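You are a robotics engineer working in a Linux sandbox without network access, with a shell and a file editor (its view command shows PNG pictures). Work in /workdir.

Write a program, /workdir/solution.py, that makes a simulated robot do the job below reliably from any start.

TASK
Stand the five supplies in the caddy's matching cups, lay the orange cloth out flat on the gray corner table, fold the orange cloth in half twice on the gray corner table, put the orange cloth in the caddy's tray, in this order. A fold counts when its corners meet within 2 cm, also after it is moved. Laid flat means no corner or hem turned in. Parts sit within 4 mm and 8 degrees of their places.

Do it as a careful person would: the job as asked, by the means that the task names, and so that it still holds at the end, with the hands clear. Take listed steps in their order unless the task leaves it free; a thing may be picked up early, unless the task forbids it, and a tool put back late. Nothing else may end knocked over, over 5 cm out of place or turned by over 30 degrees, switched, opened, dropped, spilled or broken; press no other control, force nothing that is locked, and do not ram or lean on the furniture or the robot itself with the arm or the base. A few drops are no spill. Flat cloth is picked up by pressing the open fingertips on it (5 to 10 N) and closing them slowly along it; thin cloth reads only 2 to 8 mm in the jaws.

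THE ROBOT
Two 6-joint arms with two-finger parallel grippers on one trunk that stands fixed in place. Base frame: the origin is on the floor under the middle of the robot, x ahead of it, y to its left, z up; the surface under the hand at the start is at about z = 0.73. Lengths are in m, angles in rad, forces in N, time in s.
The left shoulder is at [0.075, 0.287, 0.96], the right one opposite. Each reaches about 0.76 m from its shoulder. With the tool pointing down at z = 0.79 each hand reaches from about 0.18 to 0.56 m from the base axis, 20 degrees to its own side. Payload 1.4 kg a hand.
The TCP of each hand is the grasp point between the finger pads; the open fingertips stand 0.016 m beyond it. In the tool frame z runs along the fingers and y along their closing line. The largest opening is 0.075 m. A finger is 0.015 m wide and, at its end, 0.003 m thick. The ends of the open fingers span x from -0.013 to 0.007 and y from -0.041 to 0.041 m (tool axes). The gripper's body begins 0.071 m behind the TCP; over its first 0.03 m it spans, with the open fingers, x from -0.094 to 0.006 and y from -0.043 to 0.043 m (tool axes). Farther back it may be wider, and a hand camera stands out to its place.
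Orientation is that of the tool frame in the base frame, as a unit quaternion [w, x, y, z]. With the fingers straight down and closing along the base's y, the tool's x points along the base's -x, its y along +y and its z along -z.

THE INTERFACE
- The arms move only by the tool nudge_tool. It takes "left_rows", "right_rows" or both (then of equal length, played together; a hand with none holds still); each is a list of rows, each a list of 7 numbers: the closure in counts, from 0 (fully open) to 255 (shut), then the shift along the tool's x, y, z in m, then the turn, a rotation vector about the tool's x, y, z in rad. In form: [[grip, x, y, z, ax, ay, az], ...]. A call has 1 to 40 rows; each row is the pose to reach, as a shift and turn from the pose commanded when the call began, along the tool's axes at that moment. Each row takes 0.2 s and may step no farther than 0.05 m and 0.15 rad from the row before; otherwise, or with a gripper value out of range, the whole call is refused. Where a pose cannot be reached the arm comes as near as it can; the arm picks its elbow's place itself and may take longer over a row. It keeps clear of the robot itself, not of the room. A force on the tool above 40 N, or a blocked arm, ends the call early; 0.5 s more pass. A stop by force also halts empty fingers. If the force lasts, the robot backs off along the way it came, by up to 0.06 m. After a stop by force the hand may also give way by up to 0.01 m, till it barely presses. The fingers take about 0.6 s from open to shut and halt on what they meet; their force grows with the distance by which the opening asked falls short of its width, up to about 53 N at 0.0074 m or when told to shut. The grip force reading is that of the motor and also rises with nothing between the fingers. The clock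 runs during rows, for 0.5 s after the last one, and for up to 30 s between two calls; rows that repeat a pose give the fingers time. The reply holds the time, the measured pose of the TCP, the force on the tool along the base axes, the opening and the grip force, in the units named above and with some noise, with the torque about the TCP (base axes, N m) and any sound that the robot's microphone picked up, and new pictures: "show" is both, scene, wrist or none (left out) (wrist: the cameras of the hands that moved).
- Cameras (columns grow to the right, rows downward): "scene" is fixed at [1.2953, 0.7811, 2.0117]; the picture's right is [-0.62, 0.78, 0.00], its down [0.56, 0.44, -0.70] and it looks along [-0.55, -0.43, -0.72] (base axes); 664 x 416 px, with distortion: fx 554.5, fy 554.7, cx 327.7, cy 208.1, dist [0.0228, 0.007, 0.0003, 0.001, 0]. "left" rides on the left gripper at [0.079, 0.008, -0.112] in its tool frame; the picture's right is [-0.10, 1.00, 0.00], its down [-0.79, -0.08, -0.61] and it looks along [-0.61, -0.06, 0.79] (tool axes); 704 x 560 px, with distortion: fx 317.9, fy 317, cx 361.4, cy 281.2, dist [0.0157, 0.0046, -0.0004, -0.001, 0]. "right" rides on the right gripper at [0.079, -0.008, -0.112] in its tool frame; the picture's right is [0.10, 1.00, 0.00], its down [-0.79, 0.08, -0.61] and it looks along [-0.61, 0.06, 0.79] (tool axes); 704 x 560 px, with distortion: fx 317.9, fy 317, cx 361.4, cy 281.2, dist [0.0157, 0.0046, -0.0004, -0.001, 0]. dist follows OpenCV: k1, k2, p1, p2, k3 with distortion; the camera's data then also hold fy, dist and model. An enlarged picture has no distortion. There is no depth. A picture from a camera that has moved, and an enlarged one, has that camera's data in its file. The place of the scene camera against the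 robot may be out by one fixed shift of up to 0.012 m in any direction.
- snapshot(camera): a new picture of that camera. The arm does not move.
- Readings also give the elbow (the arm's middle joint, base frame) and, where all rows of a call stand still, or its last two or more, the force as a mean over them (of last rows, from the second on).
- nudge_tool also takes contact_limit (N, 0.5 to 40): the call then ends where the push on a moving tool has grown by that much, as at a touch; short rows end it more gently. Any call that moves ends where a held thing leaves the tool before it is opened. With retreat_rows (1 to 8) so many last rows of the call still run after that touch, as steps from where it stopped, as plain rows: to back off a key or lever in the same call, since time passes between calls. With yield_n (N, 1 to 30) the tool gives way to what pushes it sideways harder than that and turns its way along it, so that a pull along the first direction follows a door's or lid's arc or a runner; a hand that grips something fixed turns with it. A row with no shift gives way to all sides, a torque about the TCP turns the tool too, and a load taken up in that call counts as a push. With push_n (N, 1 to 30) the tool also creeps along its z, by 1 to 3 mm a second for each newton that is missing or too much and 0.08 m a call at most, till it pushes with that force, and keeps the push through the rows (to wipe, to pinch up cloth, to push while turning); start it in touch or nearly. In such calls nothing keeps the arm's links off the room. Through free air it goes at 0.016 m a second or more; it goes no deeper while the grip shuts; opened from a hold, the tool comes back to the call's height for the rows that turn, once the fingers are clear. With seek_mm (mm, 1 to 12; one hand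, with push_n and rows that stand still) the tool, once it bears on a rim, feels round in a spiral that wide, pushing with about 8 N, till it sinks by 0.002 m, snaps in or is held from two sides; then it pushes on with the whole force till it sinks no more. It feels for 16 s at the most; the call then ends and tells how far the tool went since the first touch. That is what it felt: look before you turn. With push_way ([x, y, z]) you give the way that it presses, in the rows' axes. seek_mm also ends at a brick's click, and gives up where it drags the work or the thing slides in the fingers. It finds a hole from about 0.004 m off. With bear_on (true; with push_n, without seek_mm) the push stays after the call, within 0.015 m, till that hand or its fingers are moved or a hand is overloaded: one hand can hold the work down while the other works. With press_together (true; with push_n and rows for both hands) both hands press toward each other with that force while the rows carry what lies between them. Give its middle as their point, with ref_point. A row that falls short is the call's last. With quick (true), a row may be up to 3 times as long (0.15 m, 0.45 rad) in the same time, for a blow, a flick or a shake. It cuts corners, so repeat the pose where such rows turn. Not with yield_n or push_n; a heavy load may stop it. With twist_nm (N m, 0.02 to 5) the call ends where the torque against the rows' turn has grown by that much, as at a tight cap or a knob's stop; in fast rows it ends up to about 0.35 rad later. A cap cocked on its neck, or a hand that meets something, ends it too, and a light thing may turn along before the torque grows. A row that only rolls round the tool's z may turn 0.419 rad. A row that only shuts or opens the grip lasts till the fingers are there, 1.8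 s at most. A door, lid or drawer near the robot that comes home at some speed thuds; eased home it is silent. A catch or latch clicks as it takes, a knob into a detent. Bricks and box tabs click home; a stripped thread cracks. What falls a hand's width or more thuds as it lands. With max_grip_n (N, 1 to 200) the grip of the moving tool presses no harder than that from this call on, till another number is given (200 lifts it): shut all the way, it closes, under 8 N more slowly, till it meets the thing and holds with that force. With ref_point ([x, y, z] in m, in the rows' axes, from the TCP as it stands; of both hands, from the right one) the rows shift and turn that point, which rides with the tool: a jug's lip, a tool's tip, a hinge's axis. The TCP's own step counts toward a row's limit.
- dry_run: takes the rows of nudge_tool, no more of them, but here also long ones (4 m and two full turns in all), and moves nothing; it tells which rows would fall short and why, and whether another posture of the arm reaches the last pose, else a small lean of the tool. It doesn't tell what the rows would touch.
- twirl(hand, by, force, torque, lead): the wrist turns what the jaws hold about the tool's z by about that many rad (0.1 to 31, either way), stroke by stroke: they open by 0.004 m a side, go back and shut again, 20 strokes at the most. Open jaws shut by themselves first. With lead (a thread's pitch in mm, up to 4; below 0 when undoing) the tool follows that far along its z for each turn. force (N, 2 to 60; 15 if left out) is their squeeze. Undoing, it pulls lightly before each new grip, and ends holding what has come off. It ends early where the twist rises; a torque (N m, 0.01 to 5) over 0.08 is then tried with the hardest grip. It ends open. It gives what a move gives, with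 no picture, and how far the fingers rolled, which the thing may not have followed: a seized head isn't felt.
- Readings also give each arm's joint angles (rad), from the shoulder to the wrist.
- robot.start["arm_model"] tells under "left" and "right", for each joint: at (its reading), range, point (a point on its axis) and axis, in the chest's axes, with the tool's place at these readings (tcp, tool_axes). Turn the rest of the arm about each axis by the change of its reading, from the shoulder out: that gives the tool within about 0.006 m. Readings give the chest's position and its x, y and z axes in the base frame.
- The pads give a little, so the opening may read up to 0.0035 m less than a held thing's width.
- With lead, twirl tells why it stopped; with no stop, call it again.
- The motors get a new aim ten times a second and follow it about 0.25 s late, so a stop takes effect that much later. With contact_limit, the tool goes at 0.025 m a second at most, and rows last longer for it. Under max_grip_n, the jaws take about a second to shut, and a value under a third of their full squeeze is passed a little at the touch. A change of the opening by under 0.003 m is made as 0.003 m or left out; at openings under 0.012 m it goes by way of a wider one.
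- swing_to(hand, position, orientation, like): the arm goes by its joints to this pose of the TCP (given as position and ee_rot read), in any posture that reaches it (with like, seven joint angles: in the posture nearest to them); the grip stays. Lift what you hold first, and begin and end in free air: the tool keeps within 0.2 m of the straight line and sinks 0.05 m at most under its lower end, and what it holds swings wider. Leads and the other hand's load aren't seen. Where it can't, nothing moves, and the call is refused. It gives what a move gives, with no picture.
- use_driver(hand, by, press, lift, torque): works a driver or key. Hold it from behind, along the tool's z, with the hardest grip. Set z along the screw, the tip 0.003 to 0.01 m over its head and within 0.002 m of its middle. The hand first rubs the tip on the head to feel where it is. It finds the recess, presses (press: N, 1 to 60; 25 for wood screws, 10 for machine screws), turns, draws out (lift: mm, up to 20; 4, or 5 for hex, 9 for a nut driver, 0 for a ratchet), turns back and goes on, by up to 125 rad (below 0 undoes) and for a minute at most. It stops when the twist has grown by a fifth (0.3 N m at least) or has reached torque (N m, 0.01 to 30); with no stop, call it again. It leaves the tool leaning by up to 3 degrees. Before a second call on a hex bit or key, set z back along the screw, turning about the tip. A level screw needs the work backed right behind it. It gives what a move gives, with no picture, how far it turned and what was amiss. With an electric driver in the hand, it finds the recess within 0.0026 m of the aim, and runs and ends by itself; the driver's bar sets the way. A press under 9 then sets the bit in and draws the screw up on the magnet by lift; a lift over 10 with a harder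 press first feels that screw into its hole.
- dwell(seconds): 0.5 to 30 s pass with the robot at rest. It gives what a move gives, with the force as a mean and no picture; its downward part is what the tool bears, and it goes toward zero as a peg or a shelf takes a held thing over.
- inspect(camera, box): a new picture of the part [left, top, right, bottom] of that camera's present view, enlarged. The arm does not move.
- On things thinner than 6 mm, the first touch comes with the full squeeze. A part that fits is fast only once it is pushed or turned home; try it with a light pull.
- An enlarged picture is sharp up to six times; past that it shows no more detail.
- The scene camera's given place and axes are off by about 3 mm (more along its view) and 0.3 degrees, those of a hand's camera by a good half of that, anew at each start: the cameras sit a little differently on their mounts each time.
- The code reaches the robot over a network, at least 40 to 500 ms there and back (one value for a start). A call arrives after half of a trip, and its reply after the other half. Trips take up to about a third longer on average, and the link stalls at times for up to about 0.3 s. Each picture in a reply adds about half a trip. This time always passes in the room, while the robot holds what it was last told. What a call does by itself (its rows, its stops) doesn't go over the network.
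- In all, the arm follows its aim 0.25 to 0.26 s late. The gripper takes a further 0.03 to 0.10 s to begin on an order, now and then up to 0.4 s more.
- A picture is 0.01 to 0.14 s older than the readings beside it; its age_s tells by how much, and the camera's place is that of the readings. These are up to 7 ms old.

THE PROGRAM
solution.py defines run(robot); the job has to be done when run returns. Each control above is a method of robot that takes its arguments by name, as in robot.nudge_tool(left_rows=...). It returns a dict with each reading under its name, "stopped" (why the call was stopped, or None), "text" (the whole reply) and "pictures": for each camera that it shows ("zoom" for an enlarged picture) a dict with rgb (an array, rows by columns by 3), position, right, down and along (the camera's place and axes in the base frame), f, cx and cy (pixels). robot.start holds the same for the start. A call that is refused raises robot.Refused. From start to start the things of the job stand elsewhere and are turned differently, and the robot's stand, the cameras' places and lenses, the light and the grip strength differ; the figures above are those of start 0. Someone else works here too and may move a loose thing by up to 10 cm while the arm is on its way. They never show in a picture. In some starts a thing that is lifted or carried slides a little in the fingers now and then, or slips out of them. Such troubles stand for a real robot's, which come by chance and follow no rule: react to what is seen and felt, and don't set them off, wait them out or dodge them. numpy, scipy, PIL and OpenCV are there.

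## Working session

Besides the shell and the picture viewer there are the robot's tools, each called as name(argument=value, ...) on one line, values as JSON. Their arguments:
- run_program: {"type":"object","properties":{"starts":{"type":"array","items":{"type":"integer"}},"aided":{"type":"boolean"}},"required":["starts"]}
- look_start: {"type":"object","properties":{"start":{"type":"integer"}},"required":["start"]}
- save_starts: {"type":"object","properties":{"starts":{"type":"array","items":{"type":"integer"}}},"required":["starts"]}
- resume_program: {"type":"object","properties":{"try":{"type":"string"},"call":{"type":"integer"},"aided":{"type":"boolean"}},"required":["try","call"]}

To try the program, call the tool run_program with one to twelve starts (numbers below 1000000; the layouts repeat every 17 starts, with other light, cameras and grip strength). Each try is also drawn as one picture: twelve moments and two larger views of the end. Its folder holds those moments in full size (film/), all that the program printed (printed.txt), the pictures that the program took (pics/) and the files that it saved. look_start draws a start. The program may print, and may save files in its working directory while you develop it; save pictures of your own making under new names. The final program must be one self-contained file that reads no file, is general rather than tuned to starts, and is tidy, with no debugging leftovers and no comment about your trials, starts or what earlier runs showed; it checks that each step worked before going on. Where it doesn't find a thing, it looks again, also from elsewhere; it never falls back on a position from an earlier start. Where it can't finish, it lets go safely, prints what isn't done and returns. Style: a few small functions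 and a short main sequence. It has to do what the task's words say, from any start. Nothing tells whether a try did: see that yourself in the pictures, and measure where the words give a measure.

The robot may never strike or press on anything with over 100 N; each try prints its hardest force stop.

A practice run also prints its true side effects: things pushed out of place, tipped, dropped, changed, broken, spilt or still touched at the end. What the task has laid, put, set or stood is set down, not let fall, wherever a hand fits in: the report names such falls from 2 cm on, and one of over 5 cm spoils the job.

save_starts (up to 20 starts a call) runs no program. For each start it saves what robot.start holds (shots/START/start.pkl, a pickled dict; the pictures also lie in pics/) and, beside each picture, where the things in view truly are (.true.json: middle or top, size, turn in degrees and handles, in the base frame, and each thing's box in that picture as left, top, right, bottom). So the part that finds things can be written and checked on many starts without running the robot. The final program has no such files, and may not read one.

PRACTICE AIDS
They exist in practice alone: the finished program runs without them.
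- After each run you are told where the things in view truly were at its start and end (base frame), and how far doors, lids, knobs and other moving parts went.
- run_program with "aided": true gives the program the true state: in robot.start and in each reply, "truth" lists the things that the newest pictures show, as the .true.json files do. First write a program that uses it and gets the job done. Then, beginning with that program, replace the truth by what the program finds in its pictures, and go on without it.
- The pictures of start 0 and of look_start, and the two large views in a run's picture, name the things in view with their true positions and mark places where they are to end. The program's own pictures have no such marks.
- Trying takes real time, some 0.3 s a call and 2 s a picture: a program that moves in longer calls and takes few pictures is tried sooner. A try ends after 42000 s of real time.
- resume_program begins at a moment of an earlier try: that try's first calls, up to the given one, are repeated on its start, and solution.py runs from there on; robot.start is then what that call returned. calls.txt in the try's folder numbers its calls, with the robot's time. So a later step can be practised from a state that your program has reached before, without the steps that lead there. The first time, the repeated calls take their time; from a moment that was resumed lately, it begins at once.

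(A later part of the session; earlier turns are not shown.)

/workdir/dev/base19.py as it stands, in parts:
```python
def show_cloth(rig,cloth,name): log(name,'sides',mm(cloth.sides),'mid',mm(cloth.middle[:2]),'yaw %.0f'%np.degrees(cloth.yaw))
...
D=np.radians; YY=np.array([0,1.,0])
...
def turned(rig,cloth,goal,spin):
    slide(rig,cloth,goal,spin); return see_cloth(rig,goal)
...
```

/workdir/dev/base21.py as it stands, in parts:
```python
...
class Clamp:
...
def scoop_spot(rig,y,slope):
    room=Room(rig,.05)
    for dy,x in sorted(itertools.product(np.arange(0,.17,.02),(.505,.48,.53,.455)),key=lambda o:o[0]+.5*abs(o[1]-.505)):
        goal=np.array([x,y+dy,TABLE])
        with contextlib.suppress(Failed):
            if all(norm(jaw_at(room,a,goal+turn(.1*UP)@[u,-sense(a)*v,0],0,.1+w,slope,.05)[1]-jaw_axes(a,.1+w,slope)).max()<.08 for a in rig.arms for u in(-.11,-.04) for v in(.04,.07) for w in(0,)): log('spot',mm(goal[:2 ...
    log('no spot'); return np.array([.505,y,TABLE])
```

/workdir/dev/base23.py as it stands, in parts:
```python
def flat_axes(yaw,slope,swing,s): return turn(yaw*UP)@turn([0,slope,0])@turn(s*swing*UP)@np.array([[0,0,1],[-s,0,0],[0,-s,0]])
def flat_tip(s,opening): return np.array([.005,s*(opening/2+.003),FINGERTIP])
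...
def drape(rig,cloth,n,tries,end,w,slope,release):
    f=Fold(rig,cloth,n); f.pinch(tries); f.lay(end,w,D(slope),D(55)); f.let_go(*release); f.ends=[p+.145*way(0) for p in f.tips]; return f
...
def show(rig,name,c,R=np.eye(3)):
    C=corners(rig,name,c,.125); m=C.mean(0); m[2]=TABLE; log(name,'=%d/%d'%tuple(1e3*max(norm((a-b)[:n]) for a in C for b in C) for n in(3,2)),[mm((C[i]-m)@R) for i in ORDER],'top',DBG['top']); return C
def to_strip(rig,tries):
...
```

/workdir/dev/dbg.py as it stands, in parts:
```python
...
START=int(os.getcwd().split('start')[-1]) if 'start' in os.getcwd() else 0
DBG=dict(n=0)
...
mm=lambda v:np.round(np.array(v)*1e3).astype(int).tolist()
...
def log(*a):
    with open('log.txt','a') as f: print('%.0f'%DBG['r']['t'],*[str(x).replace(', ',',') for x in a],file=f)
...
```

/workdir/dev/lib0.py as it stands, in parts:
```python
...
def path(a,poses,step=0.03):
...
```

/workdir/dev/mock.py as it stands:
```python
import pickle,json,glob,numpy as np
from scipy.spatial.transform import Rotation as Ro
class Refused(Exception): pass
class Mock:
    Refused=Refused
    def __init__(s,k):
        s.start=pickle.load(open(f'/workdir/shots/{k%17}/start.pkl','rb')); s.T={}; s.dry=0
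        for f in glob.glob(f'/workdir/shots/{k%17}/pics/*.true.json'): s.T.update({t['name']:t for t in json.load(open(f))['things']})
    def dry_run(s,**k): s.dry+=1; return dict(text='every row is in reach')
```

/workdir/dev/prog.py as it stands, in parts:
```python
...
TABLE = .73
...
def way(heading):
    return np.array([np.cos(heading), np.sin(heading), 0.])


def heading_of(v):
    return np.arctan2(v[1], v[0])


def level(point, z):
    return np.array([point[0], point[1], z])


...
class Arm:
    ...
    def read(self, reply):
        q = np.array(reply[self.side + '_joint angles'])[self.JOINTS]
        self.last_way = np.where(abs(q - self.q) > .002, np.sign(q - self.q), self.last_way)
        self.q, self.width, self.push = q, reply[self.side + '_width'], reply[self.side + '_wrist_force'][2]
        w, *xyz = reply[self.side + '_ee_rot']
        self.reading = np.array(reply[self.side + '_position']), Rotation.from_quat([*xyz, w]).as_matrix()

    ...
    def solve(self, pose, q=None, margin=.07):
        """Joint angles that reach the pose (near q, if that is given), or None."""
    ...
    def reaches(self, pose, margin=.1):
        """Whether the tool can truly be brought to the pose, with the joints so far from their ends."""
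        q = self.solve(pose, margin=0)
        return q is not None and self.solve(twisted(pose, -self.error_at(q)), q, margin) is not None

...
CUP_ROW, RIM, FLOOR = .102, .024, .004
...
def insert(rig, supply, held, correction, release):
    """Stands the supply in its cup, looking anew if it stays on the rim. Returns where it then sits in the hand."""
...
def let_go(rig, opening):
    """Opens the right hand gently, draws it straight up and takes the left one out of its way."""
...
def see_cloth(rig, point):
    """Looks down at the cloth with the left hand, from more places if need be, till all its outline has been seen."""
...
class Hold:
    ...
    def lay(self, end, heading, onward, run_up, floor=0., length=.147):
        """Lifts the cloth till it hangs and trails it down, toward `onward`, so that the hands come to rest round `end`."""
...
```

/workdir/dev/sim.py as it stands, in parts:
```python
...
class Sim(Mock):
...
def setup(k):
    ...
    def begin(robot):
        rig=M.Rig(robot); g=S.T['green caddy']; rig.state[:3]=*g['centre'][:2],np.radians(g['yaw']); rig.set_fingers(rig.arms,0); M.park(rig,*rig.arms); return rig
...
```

```bash
cd /workdir; cat > dev/z7.py <<'E'
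import sys; sys.path.insert(0,'/workdir/dev')
from sim import *
M,S=setup(0); rig=M.begin(S); np.set_printoptions(suppress=True,precision=2,linewidth=200); print(rig.left.limits.T)
def ok(arm,p,h,yaw,sl,sw,s,m=.05):
    ax=M.flat_axes(yaw,np.radians(sl),sw,s); return arm.reaches((M.level(p,.73+h)-ax@M.flat_tip(s,.03),ax),m)
for yaw in(-.15,0,.15,.3):
  print('yaw',yaw)
  for y in(.15,.21):
    print(' y',y,[(x,[min([sl for sl in range(28,91,3) if ok(a,[x,y+dy],0,yaw,sl,.6,s)],default=0) for a,dy,s in((rig.right,-.056,1),(rig.left,.056,-1))]) for x in(.33,.35,.37,.39,.41,.43)])
    print('   hang',[(x,[max([sl for sl in range(28,91,3) if ok(a,[x,y+dy],.178,yaw,sl,.6,s)],default=0) for a,dy,s in((rig.right,-.056,1),(rig.left,.056,-1))]) for x in(.56,.58,.6,.62,.64)])
ax=M.flat_axes(0,.7,.6,-1); print(rig.left.solve((np.array([.39,.21,.764]),ax),margin=0))
E
python dev/z7.py
```

```text
[[-2.58 -1.54  0.38 -1.54  0.03 -2.06]
 [ 3.02  2.06  3.05  1.54  3.11  2.06]]
yaw -0.15
 y 0.15 [(0.33, [28, 43]), (0.35, [28, 40]), (0.37, [28, 37]), (0.39, [28, 37]), (0.41, [28, 34]), (0.43, [28, 31])]
   hang [(0.56, [64, 79]), (0.58, [58, 76]), (0.6, [55, 70]), (0.62, [49, 67]), (0.64, [43, 61])]
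 y 0.21 [(0.33, [28, 49]), (0.35, [28, 31]), (0.37, [28, 31]), (0.39, [28, 28]), (0.41, [28, 28]), (0.43, [28, 28])]
   hang [(0.56, [52, 76]), (0.58, [46, 73]), (0.6, [40, 70]), (0.62, [34, 64]), (0.64, [28, 61])]
yaw 0
 y 0.15 [(0.33, [28, 49]), (0.35, [28, 46]), (0.37, [28, 43]), (0.39, [28, 40]), (0.41, [28, 37]), (0.43, [28, 34])]
   hang [(0.56, [64, 82]), (0.58, [58, 79]), (0.6, [55, 76]), (0.62, [49, 70]), (0.64, [46, 67])]
 y 0.21 [(0.33, [28, 46]), (0.35, [28, 40]), (0.37, [28, 37]), (0.39, [28, 37]), (0.41, [28, 34]), (0.43, [28, 31])]
   hang [(0.56, [52, 82]), (0.58, [49, 79]), (0.6, [43, 73]), (0.62, [37, 70]), (0.64, [31, 64])]
yaw 0.15
 y 0.15 [(0.33, [28, 52]), (0.35, [28, 46]), (0.37, [28, 46]), (0.39, [28, 43]), (0.41, [28, 40]), (0.43, [28, 37])]
   hang [(0.56, [61, 88]), (0.58, [58, 82]), (0.6, [52, 79]), (0.62, [49, 73]), (0.64, [43, 70])]
 y 0.21 [(0.33, [28, 52]), (0.35, [28, 46]), (0.37, [28, 43]), (0.39, [28, 40]), (0.41, [28, 37]), (0.43, [28, 37])]
   hang [(0.56, [52, 85]), (0.58, [49, 82]), (0.6, [43, 76]), (0.62, [40, 73]), (0.64, [34, 70])]
yaw 0.3
 y 0.15 [(0.33, [28, 52]), (0.35, [28, 49]), (0.37, [28, 46]), (0.39, [28, 43]), (0.41, [28, 40]), (0.43, [28, 37])]
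   hang [(0.56, [61, 88]), (0.58, [55, 88]), (0.6, [52, 82]), (0.62, [46, 76]), (0.64, [43, 73])]
 y 0.21 [(0.33, [28, 55]), (0.35, [28, 49]), (0.37, [28, 46]), (0.39, [28, 43]), (0.41, [28, 40]), (0.43, [28, 40])]
   hang [(0.56, [52, 88]), (0.58, [46, 85]), (0.6, [43, 82]), (0.62, [37, 76]), (0.64, [34, 73])]
[ 0.16  0.7   2.84 -1.33  1.09 -1.46]
```

```bash
cd /workdir; cat > dev/exp23.py <<'E'
def run_cloth(robot,k):
    rig=begin(robot); one=(('A',.04,.046),('S',.04,.04))[k%4==3]; two=(('A',.04,.046),('B',.04,.046),('C',.044,.046))[k%3]; wide=(.024,.04)[k//3%2]; depth=(.024,.03)[k//6]
    log('one',one[0],'two',two[0],'release',mm(wide),'depth',mm(depth))
    cloth,y0=to_strip(rig,[one,('A',.046,.05)]); end=np.array([.428,y0+.065,TABLE])
    drape(rig,cloth,2,[two,('A',.057,.057),('C',.075,.075)],end,0,41,(wide,.03,.15))
    cloth=see_cloth(rig,end+[.07,0,0]); show_cloth(rig,cloth,'packet'); o,a=rig.caddy
    c=Clamp(rig,cloth,D(37),depth,.02,200,2,'a'); w=heading_of(a[:,1]); w=min(w,max(.03,w-.2))
    c.lay(o+a@[0,-.035,0]-.068*way(w),w,FLOOR,.015,D(55),D(52)); c.let_go(.6); show(rig,'tray',o+a@[0,-.035,0])
def run(robot):
    DBG['cap']=430
    try: run_cloth(robot,START//17)
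    except (TimeUp,Failed) as e: print('ended',repr(e))
E
cat dev/prog.py dev/dbg.py dev/sup.py dev/base19.py dev/base21.py dev/base23.py dev/exp23.py > solution.py; python dev/lint.py solution.py; (timeout 500 python dev/x13.py 0 72 126 > /tmp/a.txt 2>&1 &  timeout 500 python dev/x13.py 108 162 198 > /tmp/b.txt 2>&1; wait); cat /tmp/a.txt /tmp/b.txt | cut -c1-520; cat /tmp/sim_start0/log.txt | cut -c1-160
```

```text
0 231 tray [] [] tilts [17,17] twist [0,0] hang (51,17) (55,17) span tilts [34,34] twist [0,0] hang (55,34) (55,34) span low (41,34) (41,34) scoop r 37 h scoop l 37 h hang 55 55 [2.0,2.0] laid 64 52 []
4 231 tray [] [] tilts [17,17] twist [0,0] hang (43,17) (55,17) span tilts [34,34] twist [0,0] hang (47,34) (55,34) span low (41,34) (41,34) scoop r 37 h scoop l 37 h hang 55 55 [2.0,2.0] laid 52 52 []
7 225 tray [] [(1, 3, 3, 177), (3, 3, 2, 183)] tilts [17,17] twist [0,0] hang (51,17) (55,17) span tilts [34,34] twist [0,0] hang (55,34) (55,34) span low (41,34) (41,34) scoop r 92 h scoop l 37 h hang 55 55 [2.0,2.0] laid 60 60 []
6 231 tray [] [(7, 2, 2, 206)] tilts [17,17] twist [0,0] hang (43,17) (55,17) span tilts [34,34] twist [0,0] hang (47,34) (55,34) span low (41,34) (41,34) scoop r 37 h scoop l 37 h hang 55 55 [2.0,2.0] laid 52 52 []
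9 230 tray [] [(-6, 3, 3, 183), (-1, 3, 3, 189)] tilts [17,17] twist [0,0] hang (51,17) (55,17) span tilts [34,34] twist [0,0] hang (55,34) (55,34) span low (41,34) (41,34) scoop r 88 h scoop l 37 h hang 55 55 [2.0,2.0] laid 56 60 []
11 226 tray [] [] tilts [17,17] twist [0,0] hang (51,17) (55,17) span tilts [34,34] twist [0,0] hang (55,34) (55,34) span low (41,34) (41,34) scoop r 37 h scoop l 37 h hang 55 55 [2.0,2.0] laid 76 68 []
3 one A two A release 24 depth 24
36  tilts [17,17] twist [0,0] yaw -9 [385,90]
44  nip R 40 (300,1) [0] [[0,0,0]] [2.0] drawn [0,0,0,0] [0,0,0,0]
51  nip L 46 (298,2) [0] [[0,0,0]] [2.0] drawn [0,0,0,0] [0,0,0,0]
58  hang (51,17) (55,17) span 268 [2.0,2.0]
58 hang1 [[0,0,0],[0,0,0]] top 0
74 fold1 [[0,0,0],[0,0,0]] top 0
82 one sides [142,296,142,294] mid [467,225] yaw 0
106 turned sides [295,146,297,142] mid [389,152] yaw -4
107 strip [[0,0],[0,0]] top 0
113  tilts [34,34] twist [0,0] yaw -4 [384,98]
120  nip R 40 (293,2) [0] [[0,0,0]] [2.0] drawn [0,0,0,0] [0,0,0,0]
128  nip L 46 (292,2) [0] [[0,0,0]] [2.0] drawn [0,0,0,0] [0,0,0,0]
135  hang (55,34) (55,34) span 110 [2.0,2.0]
135 hang2 =0/0 [[0,0,2],[0,0,2],[0,0,2],[0,0,2]] top 0
142  low (41,34) (41,34)
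142 held2 =0/0 [[0,0,2],[0,0,2],[0,0,2],[0,0,2]] top 0
152 fold2 =0/0 [[0,0,2],[0,0,2],[0,0,2],[0,0,2]] top 0
160 packet sides [144,146,142,148] mid [509,150] yaw 0
160  nose [439,76] [436,224] len 146
189  scoop r 37 h 0 tip [24,1,0] 0 moved [0,0] w 2.0 [33,-1,16] 
204  scoop l 37 h 0 tip [24,0,0] 0 moved [0,0] w 2.0 [32,2,17] 
213  hang 55 55 [2.0,2.0] [[-42,318,-188],[-42,318,-188],[-42,318,-188],[-42,318,-188]]
220 aheld =0/0 [[0,0,2],[0,0,2],[0,0,2],[0,0,2]] top 0
220  laid 64 52
231 tray =0/0 [[0,0,2],[0,0,2],[0,0,2],[0,0,2]] top 0
```

```bash
cd /workdir; python - <<'E'
s=open('dev/exp23.py').read()
s=s.replace("    c=Clamp(","    goal=scoop_spot(rig,cloth.middle[1],D(37))\n    if goal[1]-cloth.middle[1]>.01: cloth=turned(rig,cloth,goal,.05)\n    c=Clamp(")
open('dev/exp23.py','w').write(s)
E
cat dev/prog.py dev/dbg.py dev/sup.py dev/base19.py dev/base21.py dev/base23.py dev/exp23.py > solution.py; python dev/lint.py solution.py; (timeout 500 python dev/x13.py 0 126 > /tmp/a.txt 2>&1 &  timeout 500 python dev/x13.py 108 162 > /tmp/b.txt 2>&1; wait); cat /tmp/a.txt /tmp/b.txt | cut -c1-520
```

```text
0 231 tray [] [] tilts [17,17] twist [0,0] hang (51,17) (55,17) span tilts [34,34] twist [0,0] hang (55,34) (55,34) span low (41,34) (41,34) spot [505,150] 0 scoop r 37 h scoop l 37 h hang 55 55 [2.0,2.0] laid 64 52 []
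7 242 tray [] [] tilts [17,17] twist [0,0] hang (51,17) (55,17) span tilts [34,34] twist [0,0] hang (55,34) (55,34) span low (41,34) (41,34) spot [505,254] 100 scoop r 37 h scoop l 37 h hang 55 55 [2.0,2.0] laid 60 60 []
6 231 tray [] [(7, 2, 2, 206)] tilts [17,17] twist [0,0] hang (43,17) (55,17) span tilts [34,34] twist [0,0] hang (47,34) (55,34) span low (41,34) (41,34) spot [505,198] 0 scoop r 37 h scoop l 37 h hang 55 55 [2.0,2.0] laid 52 52 []
9 247 tray [] [] tilts [17,17] twist [0,0] hang (51,17) (55,17) span tilts [34,34] twist [0,0] hang (55,34) (55,34) span low (41,34) (41,34) spot [505,231] 80 scoop r 37 h scoop l 37 h hang 55 55 [2.0,2.0] laid 56 60 []
```

run_program(starts=[0,18,36,54,72,90,108,126,144,162,180,198], aided=true)

```text
start 0: the program ran to its end; ended at 419 s after 249 calls; force stops 1, the hardest at 40 N; side effects: none; picture: runs/032_start0/film.png
truly, at the start (base frame, m): green caddy middle [0.383, -0.144, 0.742], turned -97.0 degrees; alcohol bottle middle [0.412, -0.538, 0.748], turned -1.0 degrees; glue stick middle [0.354, -0.466, 0.778], turned -104.0 degrees; grease jar middle [0.279, -0.436, 0.758], turned -84.0 degrees; needle tube middle [0.349, -0.388, 0.773], turned -84.0 degrees; oil bottle middle [0.42, -0.341, 0.771], turned -84.0 degrees; orange cloth middle [0.554, 0.382, 0.731], its own corners [[0.41, 0.551, 0.731], [0.387, 0.249, 0.731], [0.689, 0.22, 0.731], [0.709, 0.519, 0.714]], 100% lying open; gray corner table top [0.456, -0.085, 0.73], turned -90.0 degrees; caddy's tray top [0.348, -0.14, 0.734], turned -97.0 degrees; supplies board middle [0.349, -0.388, 0.736], turned -84.0 degrees; teal t-shirt middle [0.529, -0.59, 0.772], its own corners (two of the hem, then the upper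 outer ends) [[0.434, -0.6, 0.732], [0.55, -0.577, 0.731], [0.434, -0.664, 0.74], [0.452, -0.527, 0.733]], the middle of its top edge [0.613, -0.642, 0.74], 11% lying open
truly, at the end (base frame, m): green caddy middle [0.383, -0.144, 0.742], turned -97.0 degrees; alcohol bottle middle [0.412, -0.538, 0.748], turned -1.0 degrees; glue stick middle [0.354, -0.466, 0.778], turned -104.0 degrees; grease jar middle [0.279, -0.436, 0.758], turned -84.0 degrees; needle tube middle [0.349, -0.388, 0.773], turned -84.0 degrees; oil bottle middle [0.42, -0.341, 0.771], turned -84.0 degrees; orange cloth middle [0.367, -0.132, 0.746], its own corners [[0.453, -0.074, 0.753], [0.451, -0.092, 0.755], [0.42, -0.046, 0.735], [0.414, -0.06, 0.735]], 28% lying open; gray corner table top [0.456, -0.085, 0.73], turned -90.0 degrees; caddy's tray top [0.348, -0.14, 0.734], turned -97.0 degrees; supplies board middle [0.349, -0.388, 0.736], turned -84.0 degrees; teal t-shirt middle [0.529, -0.59, 0.772], its own corners (two of the hem, then the upper outer ends) [[0.434, -0.6, 0.732], [0.55, -0.577, 0.731], [0.434, -0.664, 0.74], [0.452, -0.527, 0.733]], the middle of its top edge [0.613, -0.642, 0.74], 11% lying open

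start 18: the program ran to its end; ended at 432 s after 253 calls; force stops 0; side effects: none; picture: runs/032_start18/film.png
truly, at the start (base frame, m): green caddy middle [0.437, -0.204, 0.742], turned -76.0 degrees; alcohol bottle middle [0.362, -0.483, 0.783], turned -87.0 degrees; glue stick middle [0.363, -0.407, 0.778], turned -93.0 degrees; grease jar middle [0.413, -0.549, 0.756], turned -146.0 degrees; needle tube middle [0.436, -0.451, 0.773], turned -93.0 degrees; oil bottle middle [0.513, -0.415, 0.771], turned -93.0 degrees; orange cloth middle [0.563, 0.342, 0.731], its own corners [[0.365, 0.441, 0.731], [0.461, 0.155, 0.731], [0.751, 0.246, 0.731], [0.655, 0.532, 0.733]], 100% lying open; gray corner table top [0.526, -0.156, 0.73], turned -90.0 degrees; caddy's tray top [0.403, -0.212, 0.734], turned -76.0 degrees; supplies board middle [0.436, -0.451, 0.736], turned -93.0 degrees; teal t-shirt middle [0.6, -0.661, 0.772], its own corners (two of the hem, then the upper outer ends) [[0.504, -0.671, 0.732], [0.621, -0.648, 0.731], [0.505, -0.735, 0.74], [0.523, -0.597, 0.733]], the middle of its top edge [0.683, -0.713, 0.74], 11% lying open
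truly, at the end (base frame, m): green caddy middle [0.437, -0.204, 0.742], turned -76.0 degrees; alcohol bottle middle [0.362, -0.483, 0.783], turned -87.0 degrees; glue stick middle [0.333, -0.403, 0.751], turned -96.0 degrees; grease jar middle [0.413, -0.549, 0.756], turned -146.0 degrees; needle tube middle [0.436, -0.451, 0.773], turned -93.0 degrees; oil bottle middle [0.513, -0.415, 0.771], turned -93.0 degrees; orange cloth middle [0.41, -0.231, 0.746], its own corners [[0.472, -0.224, 0.735], [0.401, -0.121, 0.735], [0.377, -0.113, 0.735], [0.483, -0.231, 0.746]], 29% lying open; gray corner table top [0.526, -0.156, 0.73], turned -90.0 degrees; caddy's tray top [0.403, -0.212, 0.734], turned -76.0 degrees; supplies board middle [0.436, -0.451, 0.736], turned -93.0 degrees
ended TimeUp()

start 36: the program ran to its end; ended at 368 s after 249 calls; force stops 0; side effects: none; picture: runs/032_start36/film.png
truly, at the start (base frame, m): green caddy middle [0.367, -0.24, 0.742], turned -72.0 degrees; alcohol bottle middle [0.32, -0.617, 0.783], turned 25.0 degrees; glue stick middle [0.296, -0.568, 0.778], turned 34.0 degrees; grease jar middle [0.224, -0.615, 0.756], turned 144.0 degrees; needle tube middle [0.34, -0.543, 0.773], turned -102.0 degrees; oil bottle middle [0.422, -0.52, 0.771], turned -102.0 degrees; orange cloth middle [0.479, 0.28, 0.731], its own corners [[0.323, 0.438, 0.731], [0.322, 0.136, 0.731], [0.626, 0.129, 0.731], [0.626, 0.431, 0.733]], 100% lying open; gray corner table top [0.456, -0.226, 0.73], turned -90.0 degrees; caddy's tray top [0.333, -0.251, 0.734], turned -72.0 degrees; supplies board middle [0.34, -0.543, 0.736], turned -102.0 degrees
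truly, at the end (base frame, m): green caddy middle [0.367, -0.24, 0.742], turned -72.0 degrees; alcohol bottle middle [0.32, -0.617, 0.783], turned 25.0 degrees; glue stick middle [0.296, -0.568, 0.778], turned 34.0 degrees; grease jar middle [0.224, -0.615, 0.756], turned 144.0 degrees; needle tube middle [0.34, -0.543, 0.773], turned -102.0 degrees; oil bottle middle [0.422, -0.52, 0.771], turned -102.0 degrees; orange cloth middle [0.349, -0.206, 0.754], its own corners [[0.325, -0.146, 0.755], [0.449, -0.132, 0.754], [0.45, -0.128, 0.753], [0.289, -0.165, 0.735]], 26% lying open; gray corner table top [0.456, -0.226, 0.73], turned -90.0 degrees; caddy's tray top [0.333, -0.251, 0.734], turned -72.0 degrees; supplies board middle [0.34, -0.543, 0.736], turned -102.0 degrees

start 54: the program ran to its end; ended at 313 s after 204 calls; force stops 1, the hardest at 40 N; side effects: none; picture: runs/032_start54/film.png
truly, at the start (base frame, m): green caddy middle [0.33, -0.234, 0.742], turned -78.0 degrees; alcohol bottle middle [0.491, -0.486, 0.748], turned -91.0 degrees; glue stick middle [0.31, -0.553, 0.778], turned -151.0 degrees; grease jar middle [0.21, -0.584, 0.756], turned 16.0 degrees; needle tube middle [0.299, -0.495, 0.773], turned -94.0 degrees; oil bottle middle [0.336, -0.634, 0.74], turned -4.0 degrees; orange cloth middle [0.435, 0.264, 0.731], its own corners [[0.356, 0.471, 0.731], [0.233, 0.195, 0.731], [0.508, 0.066, 0.731], [0.63, 0.342, 0.733]], 100% lying open; gray corner table top [0.42, -0.191, 0.73], turned -90.0 degrees; caddy's tray top [0.296, -0.241, 0.734], turned -78.0 degrees; supplies board middle [0.299, -0.495, 0.736], turned -94.0 degrees; teal t-shirt middle [0.493, -0.696, 0.772], its own corners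 (two of the hem, then the upper outer ends) [[0.398, -0.706, 0.732], [0.515, -0.683, 0.731], [0.399, -0.77, 0.74], [0.417, -0.633, 0.733]], the middle of its top edge [0.577, -0.749, 0.74], 11% lying open
truly, at the end (base frame, m): green caddy middle [0.33, -0.234, 0.742], turned -78.0 degrees; alcohol bottle middle [0.491, -0.486, 0.748], turned -91.0 degrees; glue stick middle [0.31, -0.553, 0.778], turned -151.0 degrees; grease jar middle [0.21, -0.584, 0.756], turned 16.0 degrees; needle tube middle [0.299, -0.495, 0.773], turned -94.0 degrees; oil bottle middle [0.336, -0.634, 0.74], turned -4.0 degrees; orange cloth middle [0.324, -0.297, 0.747], its own corners [[0.379, -0.365, 0.731], [0.314, -0.401, 0.761], [0.417, -0.253, 0.746], [0.341, -0.268, 0.735]], 31% lying open; gray corner table top [0.42, -0.191, 0.73], turned -90.0 degrees; caddy's tray top [0.296, -0.241, 0.734], turned -78.0 degrees; supplies board middle [0.299, -0.495, 0.736], turned -94.0 degrees; teal t-shirt middle [0.493, -0.696, 0.772], its own corners (two of the hem, then the upper outer ends) [[0.398, -0.706, 0.732], [0.515, -0.683, 0.731], [0.399, -0.77, 0.74], [0.417, -0.633, 0.733]], the middle of its top edge [0.577, -0.749, 0.74], 11% lying open

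start 72: the program ran to its end; ended at 431 s after 244 calls; force stops 1, the hardest at 40 N; side effects: bed cloth is still touched; picture: runs/032_start72/film.png
truly, at the start (base frame, m): green caddy middle [0.433, -0.077, 0.742], turned -71.0 degrees; alcohol bottle middle [0.362, -0.584, 0.748], turned 0.0 degrees; glue stick middle [0.442, -0.556, 0.743], turned -178.0 degrees; grease jar middle [0.257, -0.513, 0.758], turned 166.0 degrees; needle tube middle [0.36, -0.433, 0.773], turned -87.0 degrees; oil bottle middle [0.433, -0.389, 0.771], turned -87.0 degrees; orange cloth middle [0.574, 0.335, 0.731], its own corners [[0.425, 0.499, 0.731], [0.411, 0.197, 0.731], [0.714, 0.177, 0.731], [0.728, 0.479, 0.733]], 100% lying open; gray corner table top [0.491, -0.12, 0.73], turned -90.0 degrees; caddy's tray top [0.4, -0.088, 0.734], turned -71.0 degrees; supplies board middle [0.361, -0.433, 0.736], turned -87.0 degrees
truly, at the end (base frame, m): green caddy middle [0.433, -0.077, 0.742], turned -71.0 degrees; alcohol bottle middle [0.362, -0.584, 0.748], turned 0.0 degrees; glue stick middle [0.442, -0.556, 0.743], turned -178.0 degrees; grease jar middle [0.257, -0.513, 0.758], turned 166.0 degrees; needle tube middle [0.36, -0.433, 0.773], turned -87.0 degrees; oil bottle middle [0.433, -0.389, 0.771], turned -87.0 degrees; orange cloth middle [0.476, 0.178, 0.739], its own corners [[0.576, 0.217, 0.731], [0.566, 0.243, 0.731], [0.502, 0.29, 0.731], [0.533, 0.224, 0.731]], 30% lying open; gray corner table top [0.491, -0.12, 0.73], turned -90.0 degrees; caddy's tray top [0.4, -0.088, 0.734], turned -71.0 degrees
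ended TimeUp()

start 90: the program ran to its end; ended at 369 s after 237 calls; force stops 1, the hardest at 40 N; side effects: none; picture: runs/032_start90/film.png
truly, at the start (base frame, m): green caddy middle [0.367, -0.172, 0.742], turned -87.0 degrees; alcohol bottle middle [0.51, -0.393, 0.748], turned -82.0 degrees; glue stick middle [0.253, -0.408, 0.778], turned -87.0 degrees; grease jar middle [0.258, -0.488, 0.758], turned -87.0 degrees; needle tube middle [0.33, -0.444, 0.773], turned -87.0 degrees; oil bottle middle [0.318, -0.507, 0.771], turned 61.0 degrees; orange cloth middle [0.467, 0.307, 0.731], its own corners [[0.262, 0.392, 0.731], [0.379, 0.113, 0.731], [0.661, 0.224, 0.731], [0.545, 0.503, 0.733]], 100% lying open; gray corner table top [0.456, -0.156, 0.73], turned -90.0 degrees; caddy's tray top [0.332, -0.174, 0.734], turned -87.0 degrees; supplies board middle [0.33, -0.444, 0.736], turned -87.0 degrees; teal t-shirt middle [0.529, -0.661, 0.772], its own corners (two of the hem, then the upper outer ends) [[0.434, -0.671, 0.732], [0.55, -0.648, 0.731], [0.434, -0.735, 0.74], [0.452, -0.597, 0.733]], the middle of its top edge [0.613, -0.713, 0.74], 11% lying open
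truly, at the end (base frame, m): green caddy middle [0.367, -0.172, 0.742], turned -87.0 degrees; alcohol bottle middle [0.51, -0.393, 0.748], turned -82.0 degrees; glue stick middle [0.253, -0.408, 0.778], turned -87.0 degrees; grease jar middle [0.258, -0.488, 0.758], turned -87.0 degrees; needle tube middle [0.33, -0.444, 0.773], turned -87.0 degrees; oil bottle middle [0.318, -0.507, 0.771], turned 61.0 degrees; orange cloth middle [0.356, -0.186, 0.743], its own corners [[0.45, -0.147, 0.742], [0.442, -0.158, 0.773], [0.431, -0.117, 0.757], [0.394, -0.139, 0.735]], 28% lying open; gray corner table top [0.456, -0.156, 0.73], turned -90.0 degrees; caddy's tray top [0.332, -0.174, 0.734], turned -87.0 degrees; supplies board middle [0.33, -0.444, 0.736], turned -87.0 degrees; teal t-shirt middle [0.529, -0.661, 0.772], its own corners (two of the hem, then the upper outer ends) [[0.434, -0.671, 0.732], [0.55, -0.648, 0.731], [0.434, -0.735, 0.74], [0.452, -0.597, 0.733]], the middle of its top edge [0.613, -0.713, 0.74], 11% lying open

start 108: the program ran to its end; ended at 387 s after 255 calls; force stops 1, the hardest at 41 N; side effects: none; picture: runs/032_start108/film.png
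truly, at the start (base frame, m): green caddy middle [0.414, -0.076, 0.742], turned -111.0 degrees; alcohol bottle middle [0.546, -0.496, 0.748], turned 86.0 degrees; glue stick middle [0.226, -0.506, 0.772], turned -94.0 degrees; grease jar middle [0.313, -0.508, 0.757], turned 144.0 degrees; needle tube middle [0.361, -0.42, 0.773], turned -90.0 degrees; oil bottle middle [0.436, -0.38, 0.771], turned -90.0 degrees; orange cloth middle [0.576, 0.319, 0.731], its own corners [[0.451, 0.501, 0.731], [0.396, 0.204, 0.731], [0.694, 0.144, 0.731], [0.748, 0.441, 0.733]], 100% lying open; gray corner table top [0.491, -0.12, 0.73], turned -90.0 degrees; caddy's tray top [0.381, -0.064, 0.734], turned -111.0 degrees; supplies board middle [0.361, -0.42, 0.736], turned -90.0 degrees; teal t-shirt middle [0.564, -0.625, 0.772], its own corners (two of the hem, then the upper outer ends) [[0.469, -0.635, 0.732], [0.586, -0.613, 0.731], [0.47, -0.7, 0.74], [0.488, -0.562, 0.733]], the middle of its top edge [0.648, -0.678, 0.74], 11% lying open
truly, at the end (base frame, m): green caddy middle [0.414, -0.077, 0.742], turned -111.0 degrees; alcohol bottle middle [0.546, -0.496, 0.748], turned 86.0 degrees; glue stick middle [0.226, -0.506, 0.772], turned -94.0 degrees; grease jar middle [0.313, -0.508, 0.757], turned 144.0 degrees; needle tube middle [0.361, -0.42, 0.773], turned -90.0 degrees; oil bottle middle [0.436, -0.38, 0.771], turned -90.0 degrees; orange cloth middle [0.405, -0.083, 0.754], its own corners [[0.507, -0.036, 0.755], [0.454, -0.158, 0.754], [0.474, -0.069, 0.765], [0.483, 0.003, 0.735]], 30% lying open; gray corner table top [0.491, -0.12, 0.73], turned -90.0 degrees; caddy's tray top [0.381, -0.064, 0.734], turned -111.0 degrees; supplies board middle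 [0.361, -0.42, 0.736], turned -90.0 degrees; teal t-shirt middle [0.564, -0.625, 0.772], its own corners (two of the hem, then the upper outer ends) [[0.469, -0.635, 0.732], [0.586, -0.613, 0.731], [0.47, -0.7, 0.74], [0.488, -0.562, 0.733]], the middle of its top edge [0.648, -0.678, 0.74], 11% lying open

start 126: the program ran to its end; ended at 385 s after 204 calls; force stops 1, the hardest at 40 N; side effects: none; picture: runs/032_start126/film.png
truly, at the start (base frame, m): green caddy middle [0.366, -0.118, 0.742], turned -70.0 degrees; alcohol bottle middle [0.396, -0.557, 0.777], turned -10.0 degrees; glue stick middle [0.458, -0.519, 0.778], turned -8.0 degrees; grease jar middle [0.238, -0.557, 0.752], turned 30.0 degrees; needle tube middle [0.364, -0.444, 0.773], turned -102.0 degrees; oil bottle middle [0.344, -0.509, 0.771], turned -2.0 degrees; orange cloth middle [0.465, 0.316, 0.731], its own corners [[0.301, 0.465, 0.731], [0.315, 0.163, 0.731], [0.619, 0.172, 0.731], [0.604, 0.474, 0.733]], 100% lying open; gray corner table top [0.456, -0.156, 0.73], turned -90.0 degrees; caddy's tray top [0.333, -0.13, 0.734], turned -70.0 degrees; supplies board middle [0.364, -0.444, 0.736], turned -102.0 degrees
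truly, at the end (base frame, m): green caddy middle [0.366, -0.118, 0.742], turned -70.0 degrees; alcohol bottle middle [0.396, -0.557, 0.777], turned -10.0 degrees; glue stick middle [0.458, -0.519, 0.778], turned -8.0 degrees; grease jar middle [0.238, -0.557, 0.752], turned 30.0 degrees; needle tube middle [0.364, -0.444, 0.773], turned -102.0 degrees; oil bottle middle [0.344, -0.509, 0.771], turned -2.0 degrees; orange cloth middle [0.341, -0.14, 0.743], its own corners [[0.398, -0.05, 0.748], [0.429, -0.114, 0.744], [0.419, -0.099, 0.74], [0.391, -0.064, 0.735]], 28% lying open; gray corner table top [0.456, -0.156, 0.73], turned -90.0 degrees; caddy's tray top [0.333, -0.13, 0.734], turned -70.0 degrees; supplies board middle [0.364, -0.444, 0.736], turned -102.0 degrees; teal t-shirt middle [0.529, -0.661, 0.772], its own corners (two of the hem, then the upper outer ends) [[0.434, -0.671, 0.732], [0.55, -0.648, 0.731], [0.434, -0.735, 0.74], [0.452, -0.597, 0.733]], the middle of its top edge [0.613, -0.713, 0.74], 11% lying open

start 144: the program ran to its end; ended at 300 s after 197 calls; force stops 1, the hardest at 40 N; side effects: none; picture: runs/032_start144/film.png
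truly, at the start (base frame, m): green caddy middle [0.349, -0.195, 0.742], turned -96.0 degrees; alcohol bottle middle [0.386, -0.565, 0.783], turned 32.0 degrees; glue stick middle [0.22, -0.447, 0.778], turned -90.0 degrees; grease jar middle [0.182, -0.56, 0.758], turned 28.0 degrees; needle tube middle [0.295, -0.487, 0.773], turned -90.0 degrees; oil bottle middle [0.295, -0.611, 0.74], turned 4.0 degrees; orange cloth middle [0.526, 0.305, 0.73], its own corners [[0.389, 0.48, 0.731], [0.354, 0.179, 0.731], [0.655, 0.138, 0.731], [0.662, 0.41, 0.674]], 100% lying open; gray corner table top [0.42, -0.191, 0.73], turned -90.0 degrees; caddy's tray top [0.315, -0.191, 0.734], turned -96.0 degrees; supplies board middle [0.295, -0.487, 0.736], turned -90.0 degrees; teal t-shirt middle [0.493, -0.696, 0.772], its own corners (two of the hem, then the upper outer ends) [[0.398, -0.706, 0.732], [0.515, -0.683, 0.731], [0.399, -0.77, 0.74], [0.417, -0.633, 0.733]], the middle of its top edge [0.577, -0.749, 0.74], 11% lying open
truly, at the end (base frame, m): green caddy middle [0.349, -0.195, 0.742], turned -96.0 degrees; alcohol bottle middle [0.386, -0.565, 0.783], turned 32.0 degrees; glue stick middle [0.22, -0.447, 0.778], turned -90.0 degrees; grease jar middle [0.182, -0.56, 0.758], turned 28.0 degrees; needle tube middle [0.295, -0.487, 0.773], turned -90.0 degrees; oil bottle middle [0.295, -0.611, 0.74], turned 4.0 degrees; orange cloth middle [0.335, -0.199, 0.74], its own corners [[0.422, -0.136, 0.757], [0.413, -0.162, 0.756], [0.42, -0.153, 0.763], [0.411, -0.139, 0.735]], 26% lying open; gray corner table top [0.42, -0.191, 0.73], turned -90.0 degrees; caddy's tray top [0.315, -0.191, 0.734], turned -96.0 degrees; supplies board middle [0.295, -0.487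, 0.736], turned -90.0 degrees; teal t-shirt middle [0.493, -0.696, 0.772], its own corners (two of the hem, then the upper outer ends) [[0.398, -0.706, 0.732], [0.515, -0.683, 0.731], [0.399, -0.77, 0.74], [0.417, -0.633, 0.733]], the middle of its top edge [0.577, -0.749, 0.74], 11% lying open

start 162: the program ran to its end; ended at 359 s after 213 calls; force stops 1, the hardest at 40 N; side effects: none; picture: runs/032_start162/film.png
truly, at the start (base frame, m): green caddy middle [0.37, -0.129, 0.742], turned -68.0 degrees; alcohol bottle middle [0.528, -0.44, 0.748], turned -96.0 degrees; glue stick middle [0.202, -0.548, 0.772], turned -51.0 degrees; grease jar middle [0.289, -0.539, 0.756], turned -14.0 degrees; needle tube middle [0.337, -0.444, 0.773], turned -87.0 degrees; oil bottle middle [0.419, -0.56, 0.765], turned -41.0 degrees; orange cloth middle [0.549, 0.335, 0.73], its own corners [[0.386, 0.485, 0.731], [0.4, 0.183, 0.731], [0.704, 0.192, 0.731], [0.672, 0.476, 0.689]], 100% lying open; gray corner table top [0.456, -0.156, 0.73], turned -90.0 degrees; caddy's tray top [0.337, -0.143, 0.734], turned -68.0 degrees; supplies board middle [0.337, -0.444, 0.736], turned -87.0 degrees; teal t-shirt middle [0.529, -0.661, 0.772], its own corners (two of the hem, then the upper outer ends) [[0.434, -0.671, 0.732], [0.55, -0.648, 0.731], [0.434, -0.735, 0.74], [0.452, -0.597, 0.733]], the middle of its top edge [0.613, -0.713, 0.74], 11% lying open
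truly, at the end (base frame, m): green caddy middle [0.37, -0.129, 0.742], turned -68.0 degrees; alcohol bottle middle [0.528, -0.44, 0.748], turned -96.0 degrees; glue stick middle [0.202, -0.548, 0.772], turned -51.0 degrees; grease jar middle [0.289, -0.539, 0.756], turned -14.0 degrees; needle tube middle [0.337, -0.444, 0.773], turned -87.0 degrees; oil bottle middle [0.419, -0.56, 0.765], turned -41.0 degrees; orange cloth middle [0.366, -0.159, 0.747], its own corners [[0.415, -0.111, 0.737], [0.458, -0.125, 0.752], [0.427, -0.073, 0.757], [0.393, -0.089, 0.735]], 30% lying open; gray corner table top [0.456, -0.156, 0.73], turned -90.0 degrees; caddy's tray top [0.337, -0.143, 0.734], turned -68.0 degrees; supplies board middle [0.337, -0.444, 0.736], turned -87.0 degrees; teal t-shirt middle [0.529, -0.661, 0.772], its own corners (two of the hem, then the upper outer ends) [[0.434, -0.671, 0.732], [0.55, -0.648, 0.731], [0.434, -0.735, 0.74], [0.452, -0.597, 0.733]], the middle of its top edge [0.613, -0.713, 0.74], 11% lying open

start 180: the program ran to its end; ended at 436 s after 246 calls; force stops 0; side effects: bed cloth is still touched; picture: runs/032_start180/film.png
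truly, at the start (base frame, m): green caddy middle [0.381, -0.235, 0.742], turned -94.0 degrees; alcohol bottle middle [0.399, -0.608, 0.748], turned 179.0 degrees; glue stick middle [0.19, -0.554, 0.772], turned 122.0 degrees; grease jar middle [0.282, -0.534, 0.758], turned 28.0 degrees; needle tube middle [0.325, -0.455, 0.773], turned -90.0 degrees; oil bottle middle [0.452, -0.471, 0.765], turned 20.0 degrees; orange cloth middle [0.47, 0.351, 0.731], its own corners [[0.298, 0.491, 0.731], [0.33, 0.19, 0.731], [0.633, 0.217, 0.731], [0.6, 0.517, 0.733]], 100% lying open; gray corner table top [0.456, -0.156, 0.73], turned -90.0 degrees; caddy's tray top [0.346, -0.233, 0.734], turned -94.0 degrees; supplies board middle [0.325, -0.455, 0.736], turned -90.0 degrees; teal t-shirt middle [0.529, -0.661, 0.772], its own corners (two of the hem, then the upper outer ends) [[0.434, -0.671, 0.732], [0.55, -0.648, 0.731], [0.434, -0.735, 0.74], [0.452, -0.597, 0.733]], the middle of its top edge [0.613, -0.713, 0.74], 11% lying open
truly, at the end (base frame, m): green caddy middle [0.381, -0.235, 0.742], turned -94.0 degrees; alcohol bottle middle [0.399, -0.608, 0.748], turned 179.0 degrees; glue stick middle [0.19, -0.554, 0.772], turned 122.0 degrees; grease jar middle [0.282, -0.534, 0.758], turned 28.0 degrees; needle tube middle [0.325, -0.455, 0.773], turned -90.0 degrees; oil bottle middle [0.452, -0.471, 0.765], turned 20.0 degrees; orange cloth middle [0.449, -0.064, 0.871], its own corners [[0.456, -0.003, 0.815], [0.473, -0.018, 0.823], [0.497, -0.039, 0.779], [0.448, -0.023, 0.85]], 14% lying open; gray corner table top [0.456, -0.156, 0.73], turned -90.0 degrees; caddy's tray top [0.346, -0.233, 0.734], turned -94.0 degrees; supplies board middle [0.325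, -0.455, 0.736], turned -90.0 degrees
ended TimeUp()

start 198: the program ran to its end; ended at 376 s after 247 calls; force stops 1, the hardest at 40 N; side effects: none; picture: runs/032_start198/film.png
truly, at the start (base frame, m): green caddy middle [0.324, -0.187, 0.742], turned -94.0 degrees; alcohol bottle middle [0.369, -0.512, 0.783], turned -86.0 degrees; glue stick middle [0.241, -0.617, 0.743], turned 4.0 degrees; grease jar middle [0.341, -0.571, 0.756], turned -36.0 degrees; needle tube middle [0.292, -0.477, 0.773], turned -86.0 degrees; oil bottle middle [0.428, -0.473, 0.765], turned 171.0 degrees; orange cloth middle [0.436, 0.296, 0.731], its own corners [[0.289, 0.461, 0.731], [0.272, 0.16, 0.731], [0.575, 0.137, 0.731], [0.591, 0.439, 0.733]], 100% lying open; gray corner table top [0.42, -0.191, 0.73], turned -90.0 degrees; caddy's tray top [0.289, -0.185, 0.734], turned -94.0 degrees; supplies board middle [0.292, -0.477, 0.736], turned -86.0 degrees; teal t-shirt middle [0.493, -0.696, 0.772], its own corners (two of the hem, then the upper outer ends) [[0.398, -0.706, 0.732], [0.515, -0.683, 0.731], [0.399, -0.77, 0.74], [0.417, -0.633, 0.733]], the middle of its top edge [0.577, -0.749, 0.74], 11% lying open
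truly, at the end (base frame, m): green caddy middle [0.324, -0.187, 0.742], turned -94.0 degrees; alcohol bottle middle [0.369, -0.512, 0.783], turned -86.0 degrees; glue stick middle [0.241, -0.617, 0.743], turned 4.0 degrees; grease jar middle [0.341, -0.571, 0.756], turned -36.0 degrees; needle tube middle [0.292, -0.477, 0.773], turned -86.0 degrees; oil bottle middle [0.428, -0.473, 0.765], turned 171.0 degrees; orange cloth middle [0.318, -0.179, 0.746], its own corners [[0.416, -0.126, 0.745], [0.409, -0.161, 0.764], [0.406, -0.153, 0.765], [0.371, -0.11, 0.735]], 25% lying open; gray corner table top [0.42, -0.191, 0.73], turned -90.0 degrees; caddy's tray top [0.289, -0.185, 0.734], turned -94.0 degrees; supplies board middle [0.292, -0.477, 0.736], turned -86.0 degrees; teal t-shirt middle [0.493, -0.696, 0.772], its own corners (two of the hem, then the upper outer ends) [[0.398, -0.706, 0.732], [0.515, -0.683, 0.731], [0.399, -0.77, 0.74], [0.417, -0.633, 0.733]], the middle of its top edge [0.577, -0.749, 0.74], 11% lying open
```

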